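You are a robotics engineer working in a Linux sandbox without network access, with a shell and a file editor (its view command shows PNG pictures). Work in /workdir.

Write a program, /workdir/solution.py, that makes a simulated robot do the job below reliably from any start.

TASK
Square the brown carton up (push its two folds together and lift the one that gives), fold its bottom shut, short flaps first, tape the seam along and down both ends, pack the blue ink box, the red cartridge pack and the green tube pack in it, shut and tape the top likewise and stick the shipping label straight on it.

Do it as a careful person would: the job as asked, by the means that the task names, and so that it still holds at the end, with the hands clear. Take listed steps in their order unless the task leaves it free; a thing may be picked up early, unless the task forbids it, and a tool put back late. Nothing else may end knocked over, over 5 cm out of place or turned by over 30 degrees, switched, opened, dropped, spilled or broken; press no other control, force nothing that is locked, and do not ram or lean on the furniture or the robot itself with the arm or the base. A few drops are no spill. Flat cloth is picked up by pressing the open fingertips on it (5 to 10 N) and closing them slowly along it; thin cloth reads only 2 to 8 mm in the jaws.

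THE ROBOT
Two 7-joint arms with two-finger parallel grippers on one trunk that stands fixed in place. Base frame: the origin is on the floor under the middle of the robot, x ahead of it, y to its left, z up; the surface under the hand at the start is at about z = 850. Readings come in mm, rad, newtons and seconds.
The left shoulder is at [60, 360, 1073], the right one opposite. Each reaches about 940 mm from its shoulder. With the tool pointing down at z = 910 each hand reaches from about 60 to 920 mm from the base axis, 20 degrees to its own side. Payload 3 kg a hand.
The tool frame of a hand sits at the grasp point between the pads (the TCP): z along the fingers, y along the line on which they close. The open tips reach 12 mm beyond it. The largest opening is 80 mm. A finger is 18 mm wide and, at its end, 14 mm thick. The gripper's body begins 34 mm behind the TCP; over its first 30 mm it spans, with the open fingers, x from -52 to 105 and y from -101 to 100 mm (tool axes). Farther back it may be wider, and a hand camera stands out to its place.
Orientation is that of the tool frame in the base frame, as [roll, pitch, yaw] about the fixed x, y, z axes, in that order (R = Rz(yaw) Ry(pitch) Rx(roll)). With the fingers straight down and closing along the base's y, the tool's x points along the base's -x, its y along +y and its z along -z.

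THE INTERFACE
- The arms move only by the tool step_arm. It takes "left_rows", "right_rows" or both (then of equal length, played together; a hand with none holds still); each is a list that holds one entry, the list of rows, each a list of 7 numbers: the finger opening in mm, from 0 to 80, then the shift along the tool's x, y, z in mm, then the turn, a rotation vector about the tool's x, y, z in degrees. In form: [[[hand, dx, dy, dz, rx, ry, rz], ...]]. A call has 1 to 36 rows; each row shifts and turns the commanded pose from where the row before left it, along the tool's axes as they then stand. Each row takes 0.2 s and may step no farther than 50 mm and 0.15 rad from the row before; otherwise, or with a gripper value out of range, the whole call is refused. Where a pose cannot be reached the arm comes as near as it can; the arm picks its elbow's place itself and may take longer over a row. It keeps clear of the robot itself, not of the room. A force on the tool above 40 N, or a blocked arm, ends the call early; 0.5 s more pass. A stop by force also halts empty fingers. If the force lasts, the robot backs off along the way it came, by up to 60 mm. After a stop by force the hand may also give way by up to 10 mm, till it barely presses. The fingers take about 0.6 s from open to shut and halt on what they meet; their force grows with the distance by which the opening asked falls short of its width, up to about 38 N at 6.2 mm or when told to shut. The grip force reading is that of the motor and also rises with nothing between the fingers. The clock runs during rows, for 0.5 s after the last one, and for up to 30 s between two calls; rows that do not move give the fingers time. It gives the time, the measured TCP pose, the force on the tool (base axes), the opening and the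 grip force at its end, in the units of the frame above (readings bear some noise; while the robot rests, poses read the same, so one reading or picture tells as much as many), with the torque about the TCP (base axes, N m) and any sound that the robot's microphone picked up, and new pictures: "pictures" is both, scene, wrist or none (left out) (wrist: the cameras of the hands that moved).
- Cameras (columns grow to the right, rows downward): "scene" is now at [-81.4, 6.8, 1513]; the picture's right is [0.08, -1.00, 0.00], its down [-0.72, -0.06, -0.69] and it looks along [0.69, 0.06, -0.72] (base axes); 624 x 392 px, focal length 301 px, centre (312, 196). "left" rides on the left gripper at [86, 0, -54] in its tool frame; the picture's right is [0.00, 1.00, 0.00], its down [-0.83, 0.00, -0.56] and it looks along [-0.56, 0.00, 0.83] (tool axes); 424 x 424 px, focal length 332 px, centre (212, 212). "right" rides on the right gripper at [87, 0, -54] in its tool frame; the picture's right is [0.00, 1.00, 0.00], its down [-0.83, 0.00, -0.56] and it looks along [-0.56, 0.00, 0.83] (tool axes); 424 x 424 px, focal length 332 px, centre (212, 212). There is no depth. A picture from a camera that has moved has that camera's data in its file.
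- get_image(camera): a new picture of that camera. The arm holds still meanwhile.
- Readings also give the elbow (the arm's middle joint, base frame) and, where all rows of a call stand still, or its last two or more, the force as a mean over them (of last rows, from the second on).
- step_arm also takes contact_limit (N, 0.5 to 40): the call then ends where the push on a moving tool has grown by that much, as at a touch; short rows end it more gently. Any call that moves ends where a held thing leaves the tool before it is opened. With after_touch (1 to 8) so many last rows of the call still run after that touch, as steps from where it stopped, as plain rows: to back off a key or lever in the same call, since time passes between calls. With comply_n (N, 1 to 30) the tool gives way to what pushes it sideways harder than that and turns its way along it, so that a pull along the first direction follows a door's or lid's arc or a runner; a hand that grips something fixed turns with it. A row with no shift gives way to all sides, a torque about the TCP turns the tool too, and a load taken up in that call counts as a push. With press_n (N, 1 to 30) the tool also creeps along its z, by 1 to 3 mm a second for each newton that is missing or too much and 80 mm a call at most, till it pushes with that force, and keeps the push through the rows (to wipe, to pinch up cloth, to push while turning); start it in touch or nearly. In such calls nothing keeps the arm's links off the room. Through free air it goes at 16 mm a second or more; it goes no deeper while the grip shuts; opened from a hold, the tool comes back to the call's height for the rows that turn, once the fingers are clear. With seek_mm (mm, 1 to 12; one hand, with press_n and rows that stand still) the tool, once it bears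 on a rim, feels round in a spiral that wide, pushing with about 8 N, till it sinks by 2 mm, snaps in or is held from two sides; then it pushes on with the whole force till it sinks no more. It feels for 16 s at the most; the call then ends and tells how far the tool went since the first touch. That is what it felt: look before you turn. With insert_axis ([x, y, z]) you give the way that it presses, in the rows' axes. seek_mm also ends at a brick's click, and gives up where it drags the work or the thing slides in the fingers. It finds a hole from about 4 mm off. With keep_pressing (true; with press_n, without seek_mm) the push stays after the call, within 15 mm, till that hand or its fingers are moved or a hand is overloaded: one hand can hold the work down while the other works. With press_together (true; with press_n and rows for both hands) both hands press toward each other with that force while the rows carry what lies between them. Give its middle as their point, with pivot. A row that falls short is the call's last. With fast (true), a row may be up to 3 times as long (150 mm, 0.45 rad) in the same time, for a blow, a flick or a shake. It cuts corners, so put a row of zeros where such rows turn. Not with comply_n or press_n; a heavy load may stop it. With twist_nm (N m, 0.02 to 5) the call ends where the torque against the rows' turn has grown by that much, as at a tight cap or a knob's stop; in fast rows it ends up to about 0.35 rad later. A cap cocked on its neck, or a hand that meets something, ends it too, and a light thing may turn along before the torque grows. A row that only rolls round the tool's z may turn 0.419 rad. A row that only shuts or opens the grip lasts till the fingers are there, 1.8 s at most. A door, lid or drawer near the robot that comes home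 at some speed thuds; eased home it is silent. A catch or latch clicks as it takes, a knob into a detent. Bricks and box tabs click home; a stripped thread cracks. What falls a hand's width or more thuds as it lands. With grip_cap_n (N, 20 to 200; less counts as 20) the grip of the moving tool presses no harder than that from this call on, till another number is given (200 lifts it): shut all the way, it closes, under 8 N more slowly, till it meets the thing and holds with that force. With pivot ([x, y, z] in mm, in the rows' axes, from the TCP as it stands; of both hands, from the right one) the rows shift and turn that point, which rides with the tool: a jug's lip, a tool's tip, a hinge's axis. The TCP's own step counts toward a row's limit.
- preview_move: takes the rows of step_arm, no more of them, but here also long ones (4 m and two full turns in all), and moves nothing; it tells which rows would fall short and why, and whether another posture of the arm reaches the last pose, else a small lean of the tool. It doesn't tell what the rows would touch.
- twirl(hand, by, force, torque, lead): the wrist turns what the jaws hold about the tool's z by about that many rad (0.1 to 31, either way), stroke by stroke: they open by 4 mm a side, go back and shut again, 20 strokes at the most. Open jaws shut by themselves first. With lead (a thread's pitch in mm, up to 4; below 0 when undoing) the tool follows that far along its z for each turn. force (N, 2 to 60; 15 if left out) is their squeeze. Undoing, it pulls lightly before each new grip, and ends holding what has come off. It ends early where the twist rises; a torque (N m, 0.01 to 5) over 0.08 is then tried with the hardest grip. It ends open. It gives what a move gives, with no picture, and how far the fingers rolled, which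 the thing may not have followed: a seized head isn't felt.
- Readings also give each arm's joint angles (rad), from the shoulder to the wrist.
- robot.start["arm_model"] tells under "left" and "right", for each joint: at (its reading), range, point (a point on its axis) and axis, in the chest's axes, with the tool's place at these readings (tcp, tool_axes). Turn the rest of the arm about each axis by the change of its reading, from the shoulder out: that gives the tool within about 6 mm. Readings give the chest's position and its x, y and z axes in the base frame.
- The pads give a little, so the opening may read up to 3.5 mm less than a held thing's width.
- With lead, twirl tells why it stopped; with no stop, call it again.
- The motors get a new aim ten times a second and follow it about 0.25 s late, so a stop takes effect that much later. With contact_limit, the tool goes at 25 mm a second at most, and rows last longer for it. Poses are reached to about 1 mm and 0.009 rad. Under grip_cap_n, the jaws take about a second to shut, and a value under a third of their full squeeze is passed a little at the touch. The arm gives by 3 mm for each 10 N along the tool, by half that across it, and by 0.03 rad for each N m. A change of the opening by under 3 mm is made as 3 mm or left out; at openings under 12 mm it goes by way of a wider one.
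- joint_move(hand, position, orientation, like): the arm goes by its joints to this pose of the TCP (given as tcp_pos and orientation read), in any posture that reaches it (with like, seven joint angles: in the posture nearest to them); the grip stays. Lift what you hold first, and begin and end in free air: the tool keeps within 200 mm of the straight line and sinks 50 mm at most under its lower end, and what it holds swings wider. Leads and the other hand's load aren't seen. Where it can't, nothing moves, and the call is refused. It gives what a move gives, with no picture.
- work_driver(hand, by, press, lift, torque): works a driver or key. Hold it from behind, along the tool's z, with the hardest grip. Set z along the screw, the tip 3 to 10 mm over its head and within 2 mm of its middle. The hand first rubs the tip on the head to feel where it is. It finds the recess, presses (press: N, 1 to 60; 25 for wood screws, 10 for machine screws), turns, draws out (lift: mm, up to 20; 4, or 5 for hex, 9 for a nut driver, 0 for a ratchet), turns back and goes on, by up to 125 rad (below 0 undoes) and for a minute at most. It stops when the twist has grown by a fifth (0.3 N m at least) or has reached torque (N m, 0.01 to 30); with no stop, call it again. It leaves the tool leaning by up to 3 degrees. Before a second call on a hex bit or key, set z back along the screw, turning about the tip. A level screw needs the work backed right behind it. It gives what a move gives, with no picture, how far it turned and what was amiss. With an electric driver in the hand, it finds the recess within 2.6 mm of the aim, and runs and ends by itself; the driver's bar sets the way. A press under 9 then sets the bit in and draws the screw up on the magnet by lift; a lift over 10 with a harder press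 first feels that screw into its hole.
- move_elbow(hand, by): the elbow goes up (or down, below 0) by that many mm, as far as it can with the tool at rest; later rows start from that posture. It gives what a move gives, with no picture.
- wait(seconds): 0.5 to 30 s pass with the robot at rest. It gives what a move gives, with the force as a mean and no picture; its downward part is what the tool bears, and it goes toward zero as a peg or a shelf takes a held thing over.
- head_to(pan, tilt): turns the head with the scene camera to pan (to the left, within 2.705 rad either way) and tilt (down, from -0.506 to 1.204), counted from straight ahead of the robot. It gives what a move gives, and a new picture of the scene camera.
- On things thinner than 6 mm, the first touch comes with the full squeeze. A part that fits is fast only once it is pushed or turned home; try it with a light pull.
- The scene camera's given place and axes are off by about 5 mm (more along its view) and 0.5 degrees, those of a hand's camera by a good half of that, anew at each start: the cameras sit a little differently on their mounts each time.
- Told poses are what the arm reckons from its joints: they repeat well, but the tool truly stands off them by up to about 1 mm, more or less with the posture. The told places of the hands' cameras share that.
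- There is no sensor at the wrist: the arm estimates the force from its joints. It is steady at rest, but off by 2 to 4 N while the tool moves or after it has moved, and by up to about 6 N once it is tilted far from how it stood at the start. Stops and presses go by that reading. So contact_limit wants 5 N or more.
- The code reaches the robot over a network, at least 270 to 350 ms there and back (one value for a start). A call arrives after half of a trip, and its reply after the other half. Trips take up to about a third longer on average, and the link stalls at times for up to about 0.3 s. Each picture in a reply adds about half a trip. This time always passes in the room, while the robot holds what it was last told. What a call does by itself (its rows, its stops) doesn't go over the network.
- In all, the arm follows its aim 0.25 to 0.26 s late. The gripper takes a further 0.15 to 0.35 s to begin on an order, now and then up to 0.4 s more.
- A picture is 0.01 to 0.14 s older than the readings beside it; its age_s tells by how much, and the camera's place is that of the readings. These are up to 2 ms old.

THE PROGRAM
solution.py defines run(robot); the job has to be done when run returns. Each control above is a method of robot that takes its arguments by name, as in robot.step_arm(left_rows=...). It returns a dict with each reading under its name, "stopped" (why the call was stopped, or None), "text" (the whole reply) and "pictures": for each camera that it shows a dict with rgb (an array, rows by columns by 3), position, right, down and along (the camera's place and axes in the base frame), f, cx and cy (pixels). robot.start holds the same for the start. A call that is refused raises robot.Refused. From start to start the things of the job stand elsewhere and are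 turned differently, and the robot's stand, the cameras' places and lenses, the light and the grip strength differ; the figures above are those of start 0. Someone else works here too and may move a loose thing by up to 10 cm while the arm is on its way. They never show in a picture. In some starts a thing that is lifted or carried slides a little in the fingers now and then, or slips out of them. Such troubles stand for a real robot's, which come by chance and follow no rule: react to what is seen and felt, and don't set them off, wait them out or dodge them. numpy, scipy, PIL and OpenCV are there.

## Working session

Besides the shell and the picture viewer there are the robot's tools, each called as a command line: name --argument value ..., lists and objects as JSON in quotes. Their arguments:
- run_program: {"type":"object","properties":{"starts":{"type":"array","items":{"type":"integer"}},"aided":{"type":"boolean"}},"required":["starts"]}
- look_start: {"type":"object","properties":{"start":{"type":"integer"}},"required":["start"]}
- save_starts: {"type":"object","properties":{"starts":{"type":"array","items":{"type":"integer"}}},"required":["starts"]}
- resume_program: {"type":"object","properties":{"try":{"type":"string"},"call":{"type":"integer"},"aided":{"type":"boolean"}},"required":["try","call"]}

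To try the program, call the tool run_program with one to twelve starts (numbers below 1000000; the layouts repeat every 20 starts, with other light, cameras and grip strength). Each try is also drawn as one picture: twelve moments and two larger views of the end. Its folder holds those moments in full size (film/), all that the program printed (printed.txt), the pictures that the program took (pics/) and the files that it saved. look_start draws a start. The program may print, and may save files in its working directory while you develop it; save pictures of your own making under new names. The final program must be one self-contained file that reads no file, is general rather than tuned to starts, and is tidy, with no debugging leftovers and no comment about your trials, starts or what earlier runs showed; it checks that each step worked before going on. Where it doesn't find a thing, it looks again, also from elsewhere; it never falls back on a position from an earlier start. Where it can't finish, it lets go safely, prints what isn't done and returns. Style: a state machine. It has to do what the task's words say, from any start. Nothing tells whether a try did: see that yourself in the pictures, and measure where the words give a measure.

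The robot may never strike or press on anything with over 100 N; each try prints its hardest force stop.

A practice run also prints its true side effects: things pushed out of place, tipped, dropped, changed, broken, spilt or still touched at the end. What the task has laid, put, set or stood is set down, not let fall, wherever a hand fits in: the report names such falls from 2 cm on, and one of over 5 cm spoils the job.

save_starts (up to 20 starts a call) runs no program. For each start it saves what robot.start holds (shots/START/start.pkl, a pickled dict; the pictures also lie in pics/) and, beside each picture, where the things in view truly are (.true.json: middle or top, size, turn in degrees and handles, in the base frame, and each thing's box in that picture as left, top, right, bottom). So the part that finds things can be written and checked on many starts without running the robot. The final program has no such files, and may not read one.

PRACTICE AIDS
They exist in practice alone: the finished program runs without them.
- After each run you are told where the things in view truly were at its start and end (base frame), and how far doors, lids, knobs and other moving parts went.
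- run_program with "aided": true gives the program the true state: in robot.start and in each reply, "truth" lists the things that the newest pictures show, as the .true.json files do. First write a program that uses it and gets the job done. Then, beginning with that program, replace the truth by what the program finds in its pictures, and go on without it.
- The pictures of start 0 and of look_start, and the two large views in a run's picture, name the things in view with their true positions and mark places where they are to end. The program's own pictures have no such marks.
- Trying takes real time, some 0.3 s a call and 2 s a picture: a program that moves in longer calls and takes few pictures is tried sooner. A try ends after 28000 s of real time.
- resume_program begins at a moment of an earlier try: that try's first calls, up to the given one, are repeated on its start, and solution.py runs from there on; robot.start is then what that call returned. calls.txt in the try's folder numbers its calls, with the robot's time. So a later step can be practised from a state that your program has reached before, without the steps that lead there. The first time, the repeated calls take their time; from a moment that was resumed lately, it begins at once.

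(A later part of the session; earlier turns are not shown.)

```bash
cd /workdir; ls; ls runs | tail -12; wc -l dev/*.py
```

```text
__pycache__
dev
keep
pics
runs
shots
solution.py
start0
081_start63
081_start64
081_start65
082_start44
082_start46
082_start50
082_start53
082_start55
082_start58
082_start60
082_start63
083_start46
    14 dev/build.py
   108 dev/dbg.py
    20 dev/drop.py
    19 dev/drops.py
    18 dev/e1.py
     6 dev/e10.py
     9 dev/e11.py
     2 dev/e12.py
    14 dev/e13.py
     4 dev/e14.py
    20 dev/e15.py
    11 dev/e16.py
    10 dev/e17.py
    12 dev/e18.py
    12 dev/e18_label.py
    16 dev/e19.py
    17 dev/e2.py
    16 dev/e3.py
    17 dev/e4.py
    23 dev/e5.py
     6 dev/e6.py
    14 dev/e7.py
    11 dev/e8.py
     2 dev/e9.py
     8 dev/ed.py
    13 dev/ends.py
    28 dev/feas.py
    31 dev/kin.py
     4 dev/lab.py
    18 dev/lay.py
   131 dev/lib0.py
    15 dev/mont.py
   243 dev/p_arm.py
   139 dev/p_geo.py
   649 dev/p_job.py
   148 dev/p_moves.py
   249 dev/p_plan.py
    72 dev/p_things.py
   223 dev/p_vis.py
    34 dev/packchk.py
    28 dev/plans.py
    45 dev/s1.py
    22 dev/s2.py
    17 dev/s3.py
    51 dev/s4.py
     4 dev/s5.py
    46 dev/tb.py
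     4 dev/tbench.py
    19 dev/tgun.py
    14 dev/tscene.py
    20 dev/ttube.py
    55 dev/tv.py
    31 dev/vt.py
  2762 total
```

```bash
cd /workdir; cat dev/p_job.py
```

```text
# --------------------------------------------------------------------------- the job

SETBACKS_BORNE = 10    # in any one part of the job


class Job:
    """A state machine: each state is a method that does one step, checks it and names the next state."""

    def __init__(self, robot):
        self.arms = Arms(robot)
        self.cameras = Cameras(self.arms)
        self.bench = Bench()
        self.rim = RIM_BOTTOM
        self.unpacked = list(PACKS)
        self.taped = False
        self.gun_home = None    # the gun's own place
        self.gun_rest = self.pack_rest = None    # while a thing is taken up: where it can be put back
        self.grip = self.handle_gap = None    # how the gun sits in the fingers
        self.righting = None    # the way to lay a tumbled gun that is in the fingers
        self.pinch = self.at_carton = None    # how the label is held, and the arm's posture for laying it
        self.retry, self.setbacks = self.look_around, 0
        self.undone = ["square the carton up", "shut and tape its bottom", *(f"pack the {name}" for name in PACKS),
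                       "shut and tape its top", "stick the label on"]

    # ---- looking

    def survey(self, *needed):
        """Find the things on the table with the arms out of the way; turn the head for a needed one that is missing.

        A thing that is not needed keeps its known pose unless it has clearly moved.
        """
        self.arms.park()
        missing = set(self.bench.things)
        for pan, tilt in ((0.0, 0.8), (0.4, 0.85), (-0.4, 0.85), (0.0, 0.6)):
            self.arms.call("head_to", pan=pan, tilt=tilt)
            view = self.cameras.look("scene")
            if self.bench.table is None:
                self.bench.table = view.table()
            for name in sorted(missing):
                pose = view.find(self.bench.things[name].shape, self.bench.things[name].yaws)
                if pose is not None and not self.bench.on_leaflet(name, pose):
                    x, y, yaw = spot(pose)
                    if name in needed or apart(pose, self.bench.where[name])[0] > 70:
                        self.bench.where[name] = on_table(x, y, wrap(yaw, 180) if name == CARTON else yaw)
                    missing.remove(name)
            if not missing & set(needed):
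                return
        raise Trouble("not found: " + ", ".join(sorted(missing & set(needed))))

    def sight(self, name, stance, least=0.6, forms=()):
        """Measure a thing's pose with the hand cameras, from a stance that follows it if it has moved.

        Of several forms that it may have, the one that fits best is kept.
        """
        forms = forms or [self.bench.things[name]]
        for back in (0, 0, 20, 40):
            guess = self.bench.where[name]
            self.arms.travel({hand: [leaned(hand, guess @ pose @ at(back, 0, -back), pose[2, 3] - 40)]
                              for hand, pose in stance.items()}, 80)
            views = [self.cameras.look(hand) for hand in stance]
            fits = [(form, [(view, fit([view], form.shape, guess)) for view in views]) for form in forms]
            form, seen = max(fits, key=lambda f: sum(view.score(f[0].shape, pose) for view, pose in f[1]))
            self.matches = [view.match(form.shape, pose) for view, pose in seen]    # DBG
            if min(view.match(form.shape, pose) for view, pose in seen) < least:
                self.survey(name)
                continue
            pose = blend(seen[0][1], seen[-1][1], 0.5)
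            self.bench.things[name], self.bench.where[name] = form, pose
            if close(pose, guess, 30, 15):
                return pose
        raise Trouble(f"the {name} does not show clearly")

    def sight_lying_carton(self):
        return self.sight(CARTON, hands_looking(190, 150, 4, -15), forms=LYING_CARTONS)

    def sight_carton(self, *forms, hands=HANDS):
        yaw = spot(self.bench.where[CARTON])[2]
        stance = hands_looking(200, self.rim + 175, 10)
        return self.sight(CARTON, {hand: rz(np.clip(yaw, -20, 20) - yaw) @ stance[hand] for hand in hands}, forms=forms)

    def sight_folded_carton(self):
        return self.sight_carton(*(carton_thing(self.rim, long_flaps, 90) for long_flaps in (51, 90)))

    # ---- squaring up

    def look_around(self):
        self.survey(*THINGS)
        return self.make_room

    def make_room(self):
        """Slide the flat carton under the fingertips till both folds are free."""
        for _ in range(3):
            start = self.sight_lying_carton()
            goal = place_for_squaring(self.bench)
            if close(start, goal, 1, 1) or self.bench.things[CARTON] is not LYING_CARTONS[0]:
                break

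            def resting(height):
                return hands_looking(105, height + 12, 0)

            self.arms.travel(paths(start, [resting(120), resting(22)]), 16)
            self.arms.move(paths(start, [resting(5.5)]), 2)
            self.arms.move(paths(goal, [resting(5.5)]), 8, settle=1)
            self.arms.move(paths(goal, [resting(20), resting(60)]), 10)
        return self.square_up

    def square_up(self):
        """Push the folds together, lift the upper one, stand the tube up and bend it past square."""
        flat = self.sight_lying_carton()
        ajar = self.bench.things[CARTON].angle
        stand = place_for_standing(self.bench)

        def play(keys, count):
            keys = [key for pair in zip(keys, keys[1:]) for key in steps(*pair, count)]
            self.arms.move({hand: [blend(flat, stand, share) @ hands_at_folds(lift, max(angle, ajar), *rest)[hand]
                                   for share, lift, angle, *rest in keys] for hand in HANDS}, settle=1)

        self.arms.travel(paths(flat, [hands_at_folds(lift, ajar, squeeze=-8) for lift in (110, 55)]), 16)
        self.arms.move(paths(flat, [hands_at_folds(0, ajar, squeeze=-7)]), 5, contact_limit=15)
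        self.arms.move(paths(flat, [hands_at_folds(0, ajar)]), 3)
        play(OPENING_KEYS, 5)
        view = self.cameras.look(RIGHT)
        log('   NOTE opened', [int(view.score(form.shape, flat) / 1000) for form in LYING_CARTONS])    # DBG
        if max(LYING_CARTONS, key=lambda form: view.score(form.shape, flat)).angle < 20:
            raise Trouble("the fold has not come up")
        play(STANDING_KEYS, 10)
        self.arms.move({hand: [at(0, 20 * SIDE[hand], 170) @ self.arms.aim[hand]] for hand in HANDS})
        self.bench.things[CARTON] = carton_thing(RIM_BOTTOM)
        self.bench.where[CARTON] = stand @ STOOD_UP
        return self.done(self.set_for_taping)

    def carry_carton(self, goal):
        """Lift the carton between both hands and set it down there."""
        start = self.bench.where[CARTON]
        if not close(start, goal, 1, 1):
            self.arms.travel(paths(start, [hands_at_flanks(self.rim, 125, 155), hands_at_flanks(self.rim, 110)]), 80)
            self.arms.move(paths(start, [hands_at_flanks(self.rim, 90), hands_at_flanks(self.rim, 76)]), 4)
            self.arms.move({hand: [blend(start, goal, share) @ hands_at_flanks(self.rim, 76, 3)[hand]
                                   for share in np.linspace(0, 1, 14)] for hand in HANDS}, 15)
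            self.arms.move(paths(goal, [hands_at_flanks(self.rim, 76), hands_at_flanks(self.rim, 90)]), 4)
            self.arms.move(paths(goal, [hands_at_flanks(self.rim, 130, 155)]))
            self.bench.where[CARTON] = goal
        self.arms.park()

    def set_for_taping(self):
        self.sight_carton()
        self.carry_carton(place_for_taping(self.bench, self.rim))
        self.sight_carton()
        return self.fold_long_flaps if self.bench.things[CARTON].angle > 45 else self.fold_short_flaps

    # ---- shutting and taping

    def creases(self):
        return self.bench.where[CARTON] @ at(z=self.rim)

    def work(self, stances, step=40.0, **options):
        self.arms.move(paths(self.creases(), stances), step, **options)

    def fold_short_flaps(self):
        """Fold both short flaps in; the left hand stays on them.

        The fingers stroke down each flap as it folds, which keeps the light carton from sliding away.
        """
        self.arms.travel(paths(self.creases(), [{**at_far_flap(128, 124, 12), **at_near_flap(138, 104)}]))
        self.work([{**at_far_flap(128, 72, 12), **at_near_flap(138, 72)}], 15)
        self.work([{**at_far_flap(*on_flap(END, np.interp(share, (0, 0.4, 1), (72, 60, 66)), 90 * share), 12 - 12 * share),
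                    **at_near_flap(*on_flap(END, max(58, 72 - 40 * share), min(112 * share, 93), 5 - 3.4 * share))}
                   for share in np.linspace(0, 1, 18)], 7)
        self.work([at_near_flap(65, 19), at_near_flap(135, 49), at_near_flap(135, 74, -170)])
        return self.fold_long_flaps

    def fold_long_flaps(self):
        """Fold the right long flap and then the left one; the left hand stays on the seam."""
        for hand in (RIGHT, LEFT):
            self.arms.rise([hand], TABLE + self.rim + 120, 25)
            self.work([at_long_flap(hand, 130, 110), at_long_flap(hand, 125, 75)], opening=80)
            self.work([at_long_flap(hand, *on_flap(FLANK, np.interp(angle, (-12, 57), (72, 50)), angle))
                       for angle in range(-18, 91, 6)] + [at_long_flap(hand, 26.6, -1)], 7)
            self.retry = self.inspect_seam
        self.work([at_long_flap(LEFT, 28, 15), at_long_flap(LEFT, 60, 70), astride_seam(45, 85)], 25, opening=50)
        self.work([astride_seam(42, 50)] + [astride_seam(*on_flap(FLANK, 52, angle)) for angle in steps(42, 90, 8)]
                  + [astride_seam(25, -1), astride_seam(25, -3.5)], 7)
        self.work([at_long_flap(RIGHT, 26.6, 15), at_long_flap(RIGHT, 70, 50)], 20)
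        self.sight(CARTON, {RIGHT: hands_looking(220, self.rim + 110, 15, 20)[RIGHT]}, 0.5, [carton_thing(self.rim, 90, 90)])
        raised_edge = block((-20, 100), (25,), (22, 40))
        if self.cameras.latest[RIGHT].share("card", [raised_edge], self.creases()) > 0.5:
            raise Trouble("the long flaps are not down")
        return self.take_gun

    def grasp_gun(self, grip):
        self.grip = grip
        handle = leaned(RIGHT, self.bench.where[GUN] @ grip)
        self.arms.move({RIGHT: [handle @ at(z=-36)]}, opening=50)
        self.arms.feel(RIGHT, handle, 3)
        self.arms.grip(RIGHT, 0, grip_cap_n=200)
        if not self.holds_gun():
            raise Trouble("the tape gun's handle is not in the fingers")

    def slide_gun(self, place):
        self.grasp_gun(SHALLOW_GRIP)
        self.arms.move({RIGHT: [leaned(RIGHT, place @ self.grip)]}, 5, settle=1)
        self.arms.grip(RIGHT, 50)
        self.bench.where[GUN] = place
        return self.sight(GUN, ABOVE_GUN)

    def pick_gun(self):
        """Take the gun well down its handle; where the hand cannot get at that, slide the gun aside first."""
        self.arms.park([RIGHT])
        gun = self.sight(GUN, ABOVE_GUN)
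        if self.gun_home is None:
            self.gun_home = gun
        place = place_for_gun(self.bench, gun)
        if not close(place, gun, 1, 1):
            gun = self.slide_gun(place)
        self.grasp_gun(DEEP_GRIP)
        if self.gun_rest is None:
            self.gun_rest = gun
        self.arms.move({RIGHT: [drawn_in(RIGHT, at(z=height) @ gun @ self.grip) for height in (4, 12, 26, 45, 100)]}, 25)

    def carry_gun(self, way):
        self.arms.move({RIGHT: [pose @ self.grip for pose in way]}, 30, settle=2)

    def holds_gun(self, widest=36):
        return self.arms.opening[RIGHT] == 0 and 17 < self.arms.gap(RIGHT) < widest

    def gauge_droop(self, doubt):
        """See whether the gun has turned in the fingers; allow for that if it moves the roller beyond doubt."""
        rear, front = placed(inv(self.arms.pose(RIGHT)), self.cameras.look(RIGHT).bar(22))
        slope = (front[2] - rear[2]) / (rear[0] - front[0])
        grip = (at(self.grip[0, 3], 0, GUN_GRIP[2]) @ DOWN @ ry(0.3 - bearing((1, slope)))
                @ at(z=-9.6 - rear[2] - slope * rear[0]))
        log('   NOTE gun', self.arms.reading['right_gripper_force'], gun_truth(), placed(inv(grip), ROLLER) - placed(inv(self.grip), ROLLER))    # DBG
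        if not close(grip, DEEP_GRIP, 16, 9):
            raise Trouble("the tape gun has turned in the fingers")
        if np.linalg.norm(placed(inv(grip), ROLLER) - placed(inv(self.grip), ROLLER)) > doubt:
            self.grip = grip

    def gauge_slide(self):
        """Allow for how far the hanging gun has slid down, seen by the edge of the plate that mirrors its roll."""
        view, gun = self.cameras.latest[RIGHT], self.arms.pose(RIGHT) @ inv(self.grip)
        mirrored = np.array([view.share("tape", [block((57, 62), (28, 35), (3,))], gun @ at(shift)) for shift in range(-11, 25)])
        slid = np.argmax(mirrored[5:] - mirrored[:-5]) - 6
        log('   NOTE slid', slid, (mirrored[5:] - mirrored[:-5]).max().round(2))    # DBG
        if abs(slid) > 16:
            raise Trouble("the tape gun has slid in the fingers")
        if abs(slid) > 3:
            self.grip = at(-slid) @ self.grip

    def take_gun(self):
        self.pick_gun()
        level, *tipping = way_for_tipping(self.bench, self.rim)
        self.carry_gun([level])
        self.gauge_droop(6)
        self.carry_gun(tipping)
        self.gauge_droop(12)
        self.gauge_slide()
        if self.arms.aim[LEFT][2, 3] > TABLE + self.rim + 30:
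            raise Trouble("the seam is no longer held")
        return self.tape

    def roll(self, keys, step=5.0):
        """Take the roller through places, each given as along, height and tilt."""
        way = [key for a, b in zip(keys, keys[1:]) for key in steps(a, b, 1 + int(abs(a[2] - b[2]) // 4))]
        self.work([{RIGHT: gun_at(*key) @ self.grip} for key in [keys[0]] + way], step, settle=1)
        if self.arms.gap(RIGHT) > 25:
            raise Trouble("the tape gun has caught on something")

    def bear(self, tries):
        """Try ways of pressing the roller on, each harder than the last, till the tape is heard to run."""
        rips = self.arms.heard.count("rip")
        for keys in tries:
            self.roll(keys, 30)
            if self.arms.heard.count("rip") > rips:
                self.borne += f'{np.array(keys[-1][:2])}'    # DBG
                return keys[-1]
        raise Trouble("the tape does not take hold")

    def dab(self, clear, height, tilt):
        """Press the tape onto an end wall; briskly, since the handle slowly pries the fingers apart."""
        def jab(depth):
            level = height + 7 * (self.arms.gap(RIGHT) - self.handle_gap)    # the roller sinks with the prying
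            return [(clear, level + 5, tilt)] * 2 + [(clear - np.sign(clear) * depth, level, tilt)]

        self.roll(jab(0)[:1], 8)
        return self.bear(map(jab, (13, 19, 25, 30)))

    def tape(self):
        """Run the gun up the far end, along the seam and down the near end, and cut the tape off there."""
        self.borne = ''    # DBG
< truncated lines 290-347 >
... or covered < 0.9:
            return self.again(self.set_for_taping, "the seam is not taped")
        return self.done(self.turn_over if self.rim == RIM_BOTTOM else self.peel_label)

    # ---- a tape gun that has slipped from the fingers

    def seek_gun(self):
        """The pose of the gun's roll, found from afar and then from close by; None if it does not show."""
        def look_from(poses):
            for pose in poses:
                self.arms.travel({RIGHT: [leaned(RIGHT, pose, 200)]}, 80)
                views.append(self.cameras.look(RIGHT))
            return find_tumbled(views, TUMBLED_GUN, TABLE + self.rim + 100)

        views = [self.cameras.look("scene")]
        handle = TUMBLED_GUN[0][1]
        x, y, _ = placed(look_from(OVERLOOKS), (-50, -10, 0)).clip((380, -600, 0), (820, 120, 0))
        roll = look_from(at(x, y, 1170) @ rz(bearing((x - 60, y + 360)) + turn) @ at(-110) @ DOWN for turn in (45, -45))
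        return roll if sum(view.share("gun", handle, roll) > 0.35 for view in views) > 1 else None

    def fetch_gun(self):
        """Find the gun; bring it back to its place if it lies ready, or else one step nearer to lying so."""
        self.grip = None
        self.sight_folded_carton()
        self.arms.park()
        roll = self.seek_gun()
        if roll is None:
            self.arms.park()
            self.carry_carton(place_aside(self.bench, self.rim, self.creases()))
            raise Trouble("the tape gun is not in sight")
        gun = roll @ inv(GUN_ROLL)
        self.bench.where[GUN] = lying = on_table(*spot(gun))
        log('   NOTE tumbled', SPY.n, placed(gun, (0, 0, 29)), gun[:3, 0], gun[:3, 2], SPY.truth.get('red tape gun', {}).get('handles'))    # DBG
        if close(gun, lying, 20, 20):
            gun = lying
            handle = leaned(RIGHT, gun @ SHALLOW_GRIP)
            if awkwardness(handle) + hindrance(self.bench, handle, 50) < 100:
                self.pick_gun()
                self.lay_gun_down()
                return self.retry
        if hold := grip_on_tumbled_gun(self.bench, gun):
            self.lift_gun(*hold)
            self.right_gun()
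        elif way := drag_of_tumbled_gun(self.bench, gun):
            self.drag_gun(way)
        else:
            self.arms.park()
            self.carry_carton(place_aside(self.bench, self.rim, roll))
        return self.again(self.recover, "the tape gun did not lie ready")

    def drag_gun(self, way):
        """Slide the gun into the open under the fingertips."""
        self.arms.travel({RIGHT: [at(z=25) @ way[0]]}, 0)
        self.arms.feel(RIGHT, at(z=-20) @ way[0], 45)
        pressing = at(z=(self.arms.aim[RIGHT] - way[0])[2, 3] - 4)
        self.arms.move({RIGHT: [drawn_in(RIGHT, pressing @ pose) for pose in way]}, 10, settle=1)
        snap('hang', 'scene')    # DBG

    def lift_gun(self, grip, righting):
        """Lift the gun so lightly that it swings down if it is held by its handle."""
        self.arms.travel({RIGHT: [grip @ at(z=-50)]})
        self.arms.feel(RIGHT, grip, 15)
        self.arms.grip(RIGHT, 0, grip_cap_n=20)
        if not self.holds_gun(62):
            raise Trouble("the tape gun is not in the fingers")
        self.righting = righting
        upright = at(*grip[:2, 3], TABLE + righting[0][2, 3]) @ lean(bearing(-grip[:, 0]), 0)
        self.arms.move({RIGHT: [drawn_in(RIGHT, pose) for pose in (at(z=30) @ grip, leaned(RIGHT, upright))]}, 15)

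    def right_gun(self):
        """Lay the lifted gun hub up in the open."""
        way = list(open_place_for_gun(self.bench, [*self.righting, DEEP_GRIP], range(0, 360, 15)) @ np.array(self.righting))
        hanging = raised(self.arms.aim[RIGHT], way[0][2, 3])
        aside = at(y=(way[0] - hanging)[1, 3]) @ hanging
        self.arms.move({RIGHT: [drawn_in(RIGHT, pose) for pose in (hanging, aside, halfway(RIGHT, aside, way[0]), *way[:2])]}, 20)
        snap('hang', 'scene')    # DBG
        self.arms.move({RIGHT: [drawn_in(RIGHT, pose) for pose in way[2:]]}, 12, settle=1)
        self.arms.grip(RIGHT, 80)
        self.arms.move({RIGHT: [drawn_in(RIGHT, self.arms.aim[RIGHT] @ at(z=-70))]}, 10)
        snap('hang', 'scene')    # DBG

    # ---- packing

    def turn_over(self):
        start = self.sight_carton()
        goal = place_for_packing(self.bench)

        def play(keys, count, step=40.0):
            keys = [key for pair in zip(keys, keys[1:]) for key in steps(*pair, count)]
            self.arms.move({hand: [blend(start, goal, key[0]) @ hands_turning(*key[1:])[hand] for key in keys]
                            for hand in HANDS}, step)

        self.arms.travel(paths(start, [hands_turning(115, 150, 0, 45), hands_turning(90, 0, 0, 45)]), 80)
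        self.arms.move(paths(start, [hands_turning(74, 0, 0, 45)]), 3)
        play([(0, 74, 0, 0, 45), (0, 74, 117, 0, 60), (1, 74, 117, 60, 90), (1, 74, 117, 120, 90),
              (1, 74, 117, 180, 112), (1, 74, 8, 180, 112)], 11)
        play([(1, 74, 8, 180, 112), (1, 74, -3, 180, 112), (1, 90, -3, 180, 112), (1, 120, 150, 180, 112)], 4)
        self.rim = RIM_TOP
        self.bench.things[CARTON], self.bench.where[CARTON] = carton_thing(RIM_TOP), goal
        self.retry = self.spread_flaps
        self.arms.park()
        return self.spread_flaps

    def spread_flaps(self):
        """Bend the long flaps outward, out of the packing hand's way."""
        self.sight_carton()
        self.work([within_long_flaps(90, 130), within_long_flaps(62, 100)])
        self.work([within_long_flaps(62, 60)]
                  + [within_long_flaps(*on_flap(FLANK, 60, -angle, -HALF_BOARD)) for angle in range(0, 73, 6)], 8)
        self.work([within_long_flaps(115, 50), within_long_flaps(115, 130)], 20)
        self.bench.things[CARTON] = SPREAD_CARTON
        self.sight_carton()
        self.arms.park()
        return self.take_pack

    def take_pack(self):
        self.retry = self.look_inside
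        name = self.unpacked[0]
        _, width, height = PACKS[name]
        place = self.bench.where[name]
        aslant = rz(bearing(-(inv(place) @ on_pack(name, place))[:, 0])) @ at(-55, 0, 145) @ lean(0, 4)    # against glare
        grip = on_pack(name, self.sight(name, {LEFT: aslant}, 0.1))
        opening = cheapest((width + 22, width + 14, width + 8), lambda gap: -gap,
                           lambda gap: self.bench.crowding(hand_points(grip, gap), 6, name))
        self.arms.travel({LEFT: [at(z=45) @ grip]}, opening)
        self.arms.lift_elbow(LEFT)
        self.arms.feel(LEFT, grip, 7)
        self.arms.grip(LEFT, 0)
        if not height - 4 < self.arms.gap(LEFT) < width + 3:
            raise Trouble(f"the {name} is not in the fingers")
        self.pack_rest = self.arms.aim[LEFT]
        self.arms.move({LEFT: [drawn_in(LEFT, at(z=lift) @ self.pack_rest) for lift in (10, 30, 230)]})
        return self.stow_pack

    def stow_pack(self):
        """The blue box goes across the far end, the red pack in the middle and the green one on that."""
        name = self.unpacked[0]
        along, height, roll = {BLUE: (16, 56, 14), RED: (0, 42, 0), GREEN: (0, 66, 0)}[name]
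        self.sight_carton(hands=[RIGHT])
        self.arms.park([RIGHT])
        self.arms.travel(paths(self.creases(), [in_carton(along, 260, roll)]))
        self.arms.lift_elbow(LEFT)
        self.arms.feel(LEFT, self.creases() @ in_carton(along, height, roll)[LEFT], 95 - height)
        self.arms.grip(LEFT, self.arms.gap(LEFT) + 11)
        self.pack_rest = None
        if name == BLUE:
            self.work([in_carton(along, 85, roll), in_carton(-along, 85, -roll)], 10)
            self.arms.grip(LEFT, 0)
            self.work([in_carton(-along, 48, -roll), in_carton(0, 45)], 6)
            for opening in (20, 35, 50, 65, 80):
                self.work([in_carton(0, 45)], opening=opening)
        self.work([in_carton(0, 260)], 15)
        return self.look_inside

    def look_inside(self):
        name = self.unpacked[0]
        self.arms.travel(paths(self.creases(), [in_carton(0, 260)]), 80)
        inside_of_carton = block((-END, END), (-FLANK, FLANK), (40,))
        if self.cameras.look(LEFT).share(THINGS[name].shape[0][0], [inside_of_carton], self.bench.where[CARTON]) < 0.04:
            return self.take_pack
        self.unpacked.pop(0)
        del self.bench.things[name], self.bench.where[name]
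        return self.done(self.take_pack if self.unpacked else self.raise_flaps)

    def raise_flaps(self):
        """Bend the long flaps back till they stand nearly upright by themselves."""
        self.arms.park()
        self.sight_carton()
        self.work([outside_long_flaps(175, 110), outside_long_flaps(150, 38)])
        self.work([outside_long_flaps(*on_flap(FLANK, 50, angle)) for angle in range(-51, -8, 6)], 7)
        self.work([outside_long_flaps(100, 60), outside_long_flaps(150, 120)], 20)
        self.bench.things[CARTON] = carton_thing(RIM_TOP, -9)
        self.retry = self.set_for_taping
        return self.set_for_taping

    # ---- the label

    def peel_label(self):
        """Lift the label's free end with the lower finger, pinch it and peel the label off its feeder."""
        self.sight_carton()
        self.arms.park([LEFT])
        place = self.bench.where[LABEL]
        x, y, _ = spot(place)
        view = on_table(x, y, bearing((x - 60, y + 360))) @ at(z=205) @ DOWN
        label = self.sight(LABEL, {RIGHT: inv(place) @ view}, 0.5)
        self.pinch, at_feeder, self.at_carton = grip_on_label(self.arms, label, self.creases())
        log('  label grip', self.pinch, np.round(at_feeder, 2).tolist(), np.round(self.at_carton, 2).tolist())    # DBG

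        def way(*keys):
            return [label @ peeling_label(*key, self.pinch) for key in keys]

        self.arms.rise([RIGHT], 1130)
        self.arms.swing(RIGHT, *way((-52, 160)), at_feeder)
        self.arms.travel({RIGHT: way((-52, 160), (-52, 100), (-52, 63))}, 40)
        self.arms.move({RIGHT: way((-52, 63), (-19, 61), (-19, 75))}, 5, settle=2)
        with contextlib.suppress(Trouble):    # the jolt of the pads on thin paper may halt them
            self.arms.grip(RIGHT, 0)
        self.retry = self.stick_label
        self.arms.move({RIGHT: way((-19, 75), (-14, 96), (8, 140))}, 4)
        self.arms.move({RIGHT: way((8, 200))}, 10, settle=2)
        if not self.cameras.look(RIGHT).paper_in_pads():
            self.retry = self.peel_label
            raise Trouble("the label is not in the fingers")
        return self.stick_label

    def stick_label(self):
        """Set the hanging edge on the carton and lay the label down from it.

        The left hand pins it there while the right one draws its finger off the glue.
        """
        def way(*keys):
            return [{RIGHT: laying_label(*key, self.pinch)} for key in keys]

        self.arms.swing(RIGHT, self.creases() @ laying_label(65, 200, self.pinch), self.at_carton)
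        self.retry = self.press_label
        self.arms.travel(paths(self.creases(), [at_long_flap(LEFT, 130, 70, 67, 55)]), 50)
        self.arms.travel(paths(self.creases(), way((65, 200), (60, 130))))
        self.work(way((59, 85)), 15)
        self.work(way(*((angle, 75) for angle in (59, 59, 59, 52, 45, 38, 30, 22, 15, 8, 2))), 4)
        self.work([at_long_flap(LEFT, -20, 20, 67, 55)], 20)
        self.work([at_long_flap(LEFT, -20, -1.5, 67, 55)], 3, settle=3)
        laid, normal = laying_label(2, 75, self.pinch), np.array([sin(45), 0, cos(45)])
        self.work([{RIGHT: at(*8 * normal) @ laid}], 3, opening=16, settle=4)
        self.work([{RIGHT: at(*up * normal) @ laid @ at(z=-back)} for up, back in ((5, 12), (2, 30), (2, 60))], 3)
        self.work([at_long_flap(LEFT, -20, 20, 67, 55), at_long_flap(LEFT, 130, 70, 67, 55)], 15)
        self.arms.park()
        return self.press_label

    def press_label(self):
        """See that the label lies straight in its place, and press it on all along."""
        def way(along, *heights):
            return [{RIGHT: LABEL_PLACE @ at(along, 0, height + 12) @ DOWN} for height in heights]

        self.arms.travel(paths(self.creases(), way(0, 130)), 80)
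        snap('label4', RIGHT)    # DBG
        if self.cameras.look(RIGHT).share("card", [block((-50, 50), (-33, 33), (0,))], self.creases() @ LABEL_PLACE) > 0.3:
            return self.again(self.peel_label, "the label is not in its place")
        for along in (38, 0, -38):
            self.work(way(along, 25), opening=24)
            self.work(way(along, 0, 0, 25), 4)
        self.arms.park()
        return self.done(None)

    # ---- going on, trying again and giving up

    def done(self, state):
        """One part of the job is done; the next begins with that state."""
        self.undone.pop(0)
        self.retry, self.setbacks = state, 0
        return state

    def again(self, state, why):
        print(f"Could not yet {self.undone[0]}: {why}.")
        log('AGAIN', why)    # DBG
        self.setbacks += 1
        return state if self.setbacks <= SETBACKS_BORNE else self.give_up

    def let_go(self):
        """Put back what is in the fingers, and take both hands clear."""
        self.arms.call("wait", seconds=0.5)
        if self.righting is not None and self.holds_gun(62):
            self.right_gun()
        elif self.grip is not None and self.gun_rest is not None and self.holds_gun():
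            along = placed(inv(self.creases()) @ self.arms.aim[RIGHT] @ inv(self.grip), ROLLER)[0]
            self.arms.move({RIGHT: [drawn_in(RIGHT, at(np.sign(along) * 20, 0, 110) @ self.arms.aim[RIGHT])]}, 15)
            self.return_gun()
        if self.pack_rest is not None and self.arms.gap(LEFT) > 20:
            self.arms.rise([LEFT], 1110, 15)
            self.arms.travel({LEFT: [at(z=25) @ self.pack_rest]})
            self.arms.feel(LEFT, at(z=3) @ self.pack_rest, 25)
            self.arms.grip(LEFT, self.arms.gap(LEFT) + 10)
        self.righting = self.pack_rest = None
        for hand in HANDS:
            if self.arms.gap(hand) > self.arms.opening[hand] + 8:
                self.arms.grip(hand, self.arms.gap(hand) + 15)
        self.arms.park()

    def recover(self):
        self.let_go()
        self.survey()
        gun_astray = self.gun_rest is not None and self.retry == self.inspect_seam
        return self.fetch_gun if gun_astray and self.setbacks < SETBACKS_BORNE else self.retry

    def give_up(self):
        try:
            self.let_go()
        except Trouble as trouble:
            print(f"Could not take the hands clear: {trouble}.")

    def run(self, state):
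        while state:
            try:
                state = state()
            except Trouble as trouble:
                state = self.again(self.recover, trouble)
        if self.gun_rest is not None:
            self.undone.append("put the tape gun back")
        print("Not done: " + ", ".join(self.undone) + "." if self.undone else "The job is done.")


def run(robot):
    job = Job(robot)
    job.run(job.look_around)
```

```bash
cd /workdir; sed -n 286,350p dev/p_job.py
```

```text
    def tape(self):
        """Run the gun up the far end, along the seam and down the near end, and cut the tape off there."""
        self.borne = ''    # DBG
        self.handle_gap = self.arms.gap(RIGHT)
        self.roll([(142, 40, 12)], 40)
        self.roll([(142, 40, 12), (138, -38, 20)], 25)
        self.dab(131, -44, 20)
        self.arms.heard = ""
        self.roll([(131, -38, 20)], 8)
        self.dab(131, -14, 20)
        self.roll([(129, -6, 20), (128, 16, 14), (112, 24, 10), (98, 21, 8)], 8)
        top = self.bear([(98, height, 8)] for height in np.arange(19.5, 4, -1.5))[1] - 1.5
        self.roll([(98, top, 8), (10, top, 5)])
        self.arms.rise([LEFT], TABLE + self.rim + 40, 10)
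        self.work([astride_seam(40, 50, -100), astride_seam(150, 60, -100), at_long_flap(LEFT, 100, 50, -10, 55),
                   at_long_flap(LEFT, 58, 15, -10, 55)], 25)
        self.work([at_long_flap(LEFT, 58, -4, -10, 55)], 3, opening=80)
        self.roll([(10, top, 5), (-40, top, -20), (-103, top - 2, -46), (-107, top + 8, -48), (-124, top + 8, -51),
                   (-135, 4, -54)])
        self.dab(-133, -17, -63)
        self.roll([(-133, -18, -63)], 8)
        near, low, _ = self.dab(-133, -44, -63)
        log('   NOTE heard', self.borne, self.arms.heard.count('rip'), self.arms.heard.count('snap'))    # DBG
        whole, self.arms.heard = "snap" not in self.arms.heard, ""
        for tilt in range(-46, -33, 2):
            self.roll([(near, low, tilt)] * 2)
            if "snap" in self.arms.heard:
                self.taped = whole
                break
        log('   NOTE cut', tilt, self.arms.heard)    # DBG
        self.roll([(-145, low, tilt)])
        self.roll([(-145, low, tilt), (-150, 60, -15)], 25)
        return self.return_gun

    def lay_gun_down(self):
        """Lay the gun where it was taken up, and slide it to its own place if it is not there."""
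        rest = leaned(RIGHT, self.gun_rest @ self.grip)
        self.arms.travel({RIGHT: [drawn_in(RIGHT, at(z=25) @ rest)]})
        self.arms.feel(RIGHT, rest, 25)
        self.arms.grip(RIGHT, 50)
        self.bench.where[GUN] = self.gun_rest
        if not close(self.sight(GUN, ABOVE_GUN) @ GUN_MIDDLE, self.gun_home @ GUN_MIDDLE, 22, 12):
            self.slide_gun(self.gun_home)
        self.gun_rest = None
        self.arms.park()

    def return_gun(self):
        if self.arms.aim[RIGHT][2, 2] > -0.7:
            self.carry_gun(way_for_tipping(self.bench, self.rim)[::-1])
        self.lay_gun_down()
        return self.inspect_seam

    def inspect_seam(self):
        """The flaps must stay down by themselves, with tape all along the seam."""
        self.sight_folded_carton()
        covered = self.cameras.latest[RIGHT].share("tape", [block((-104, 104), (-10, 10), (HALF_BOARD,))], self.creases())
        self.arms.travel(paths(self.bench.where[CARTON] @ rz(-50), [hands_looking(200, self.rim + 90, -5)]))    # DBG
        snap('ends', LEFT, RIGHT, 'scene')    # DBG
        self.arms.travel(paths(self.bench.where[CARTON], [hands_looking(200, self.rim + 175, 10)]))    # DBG
        taped, self.taped = self.taped, False
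        if not taped or covered < 0.9:
            return self.again(self.set_for_taping, "the seam is not taped")
        return self.done(self.turn_over if self.rim == RIM_BOTTOM else self.peel_label)
```

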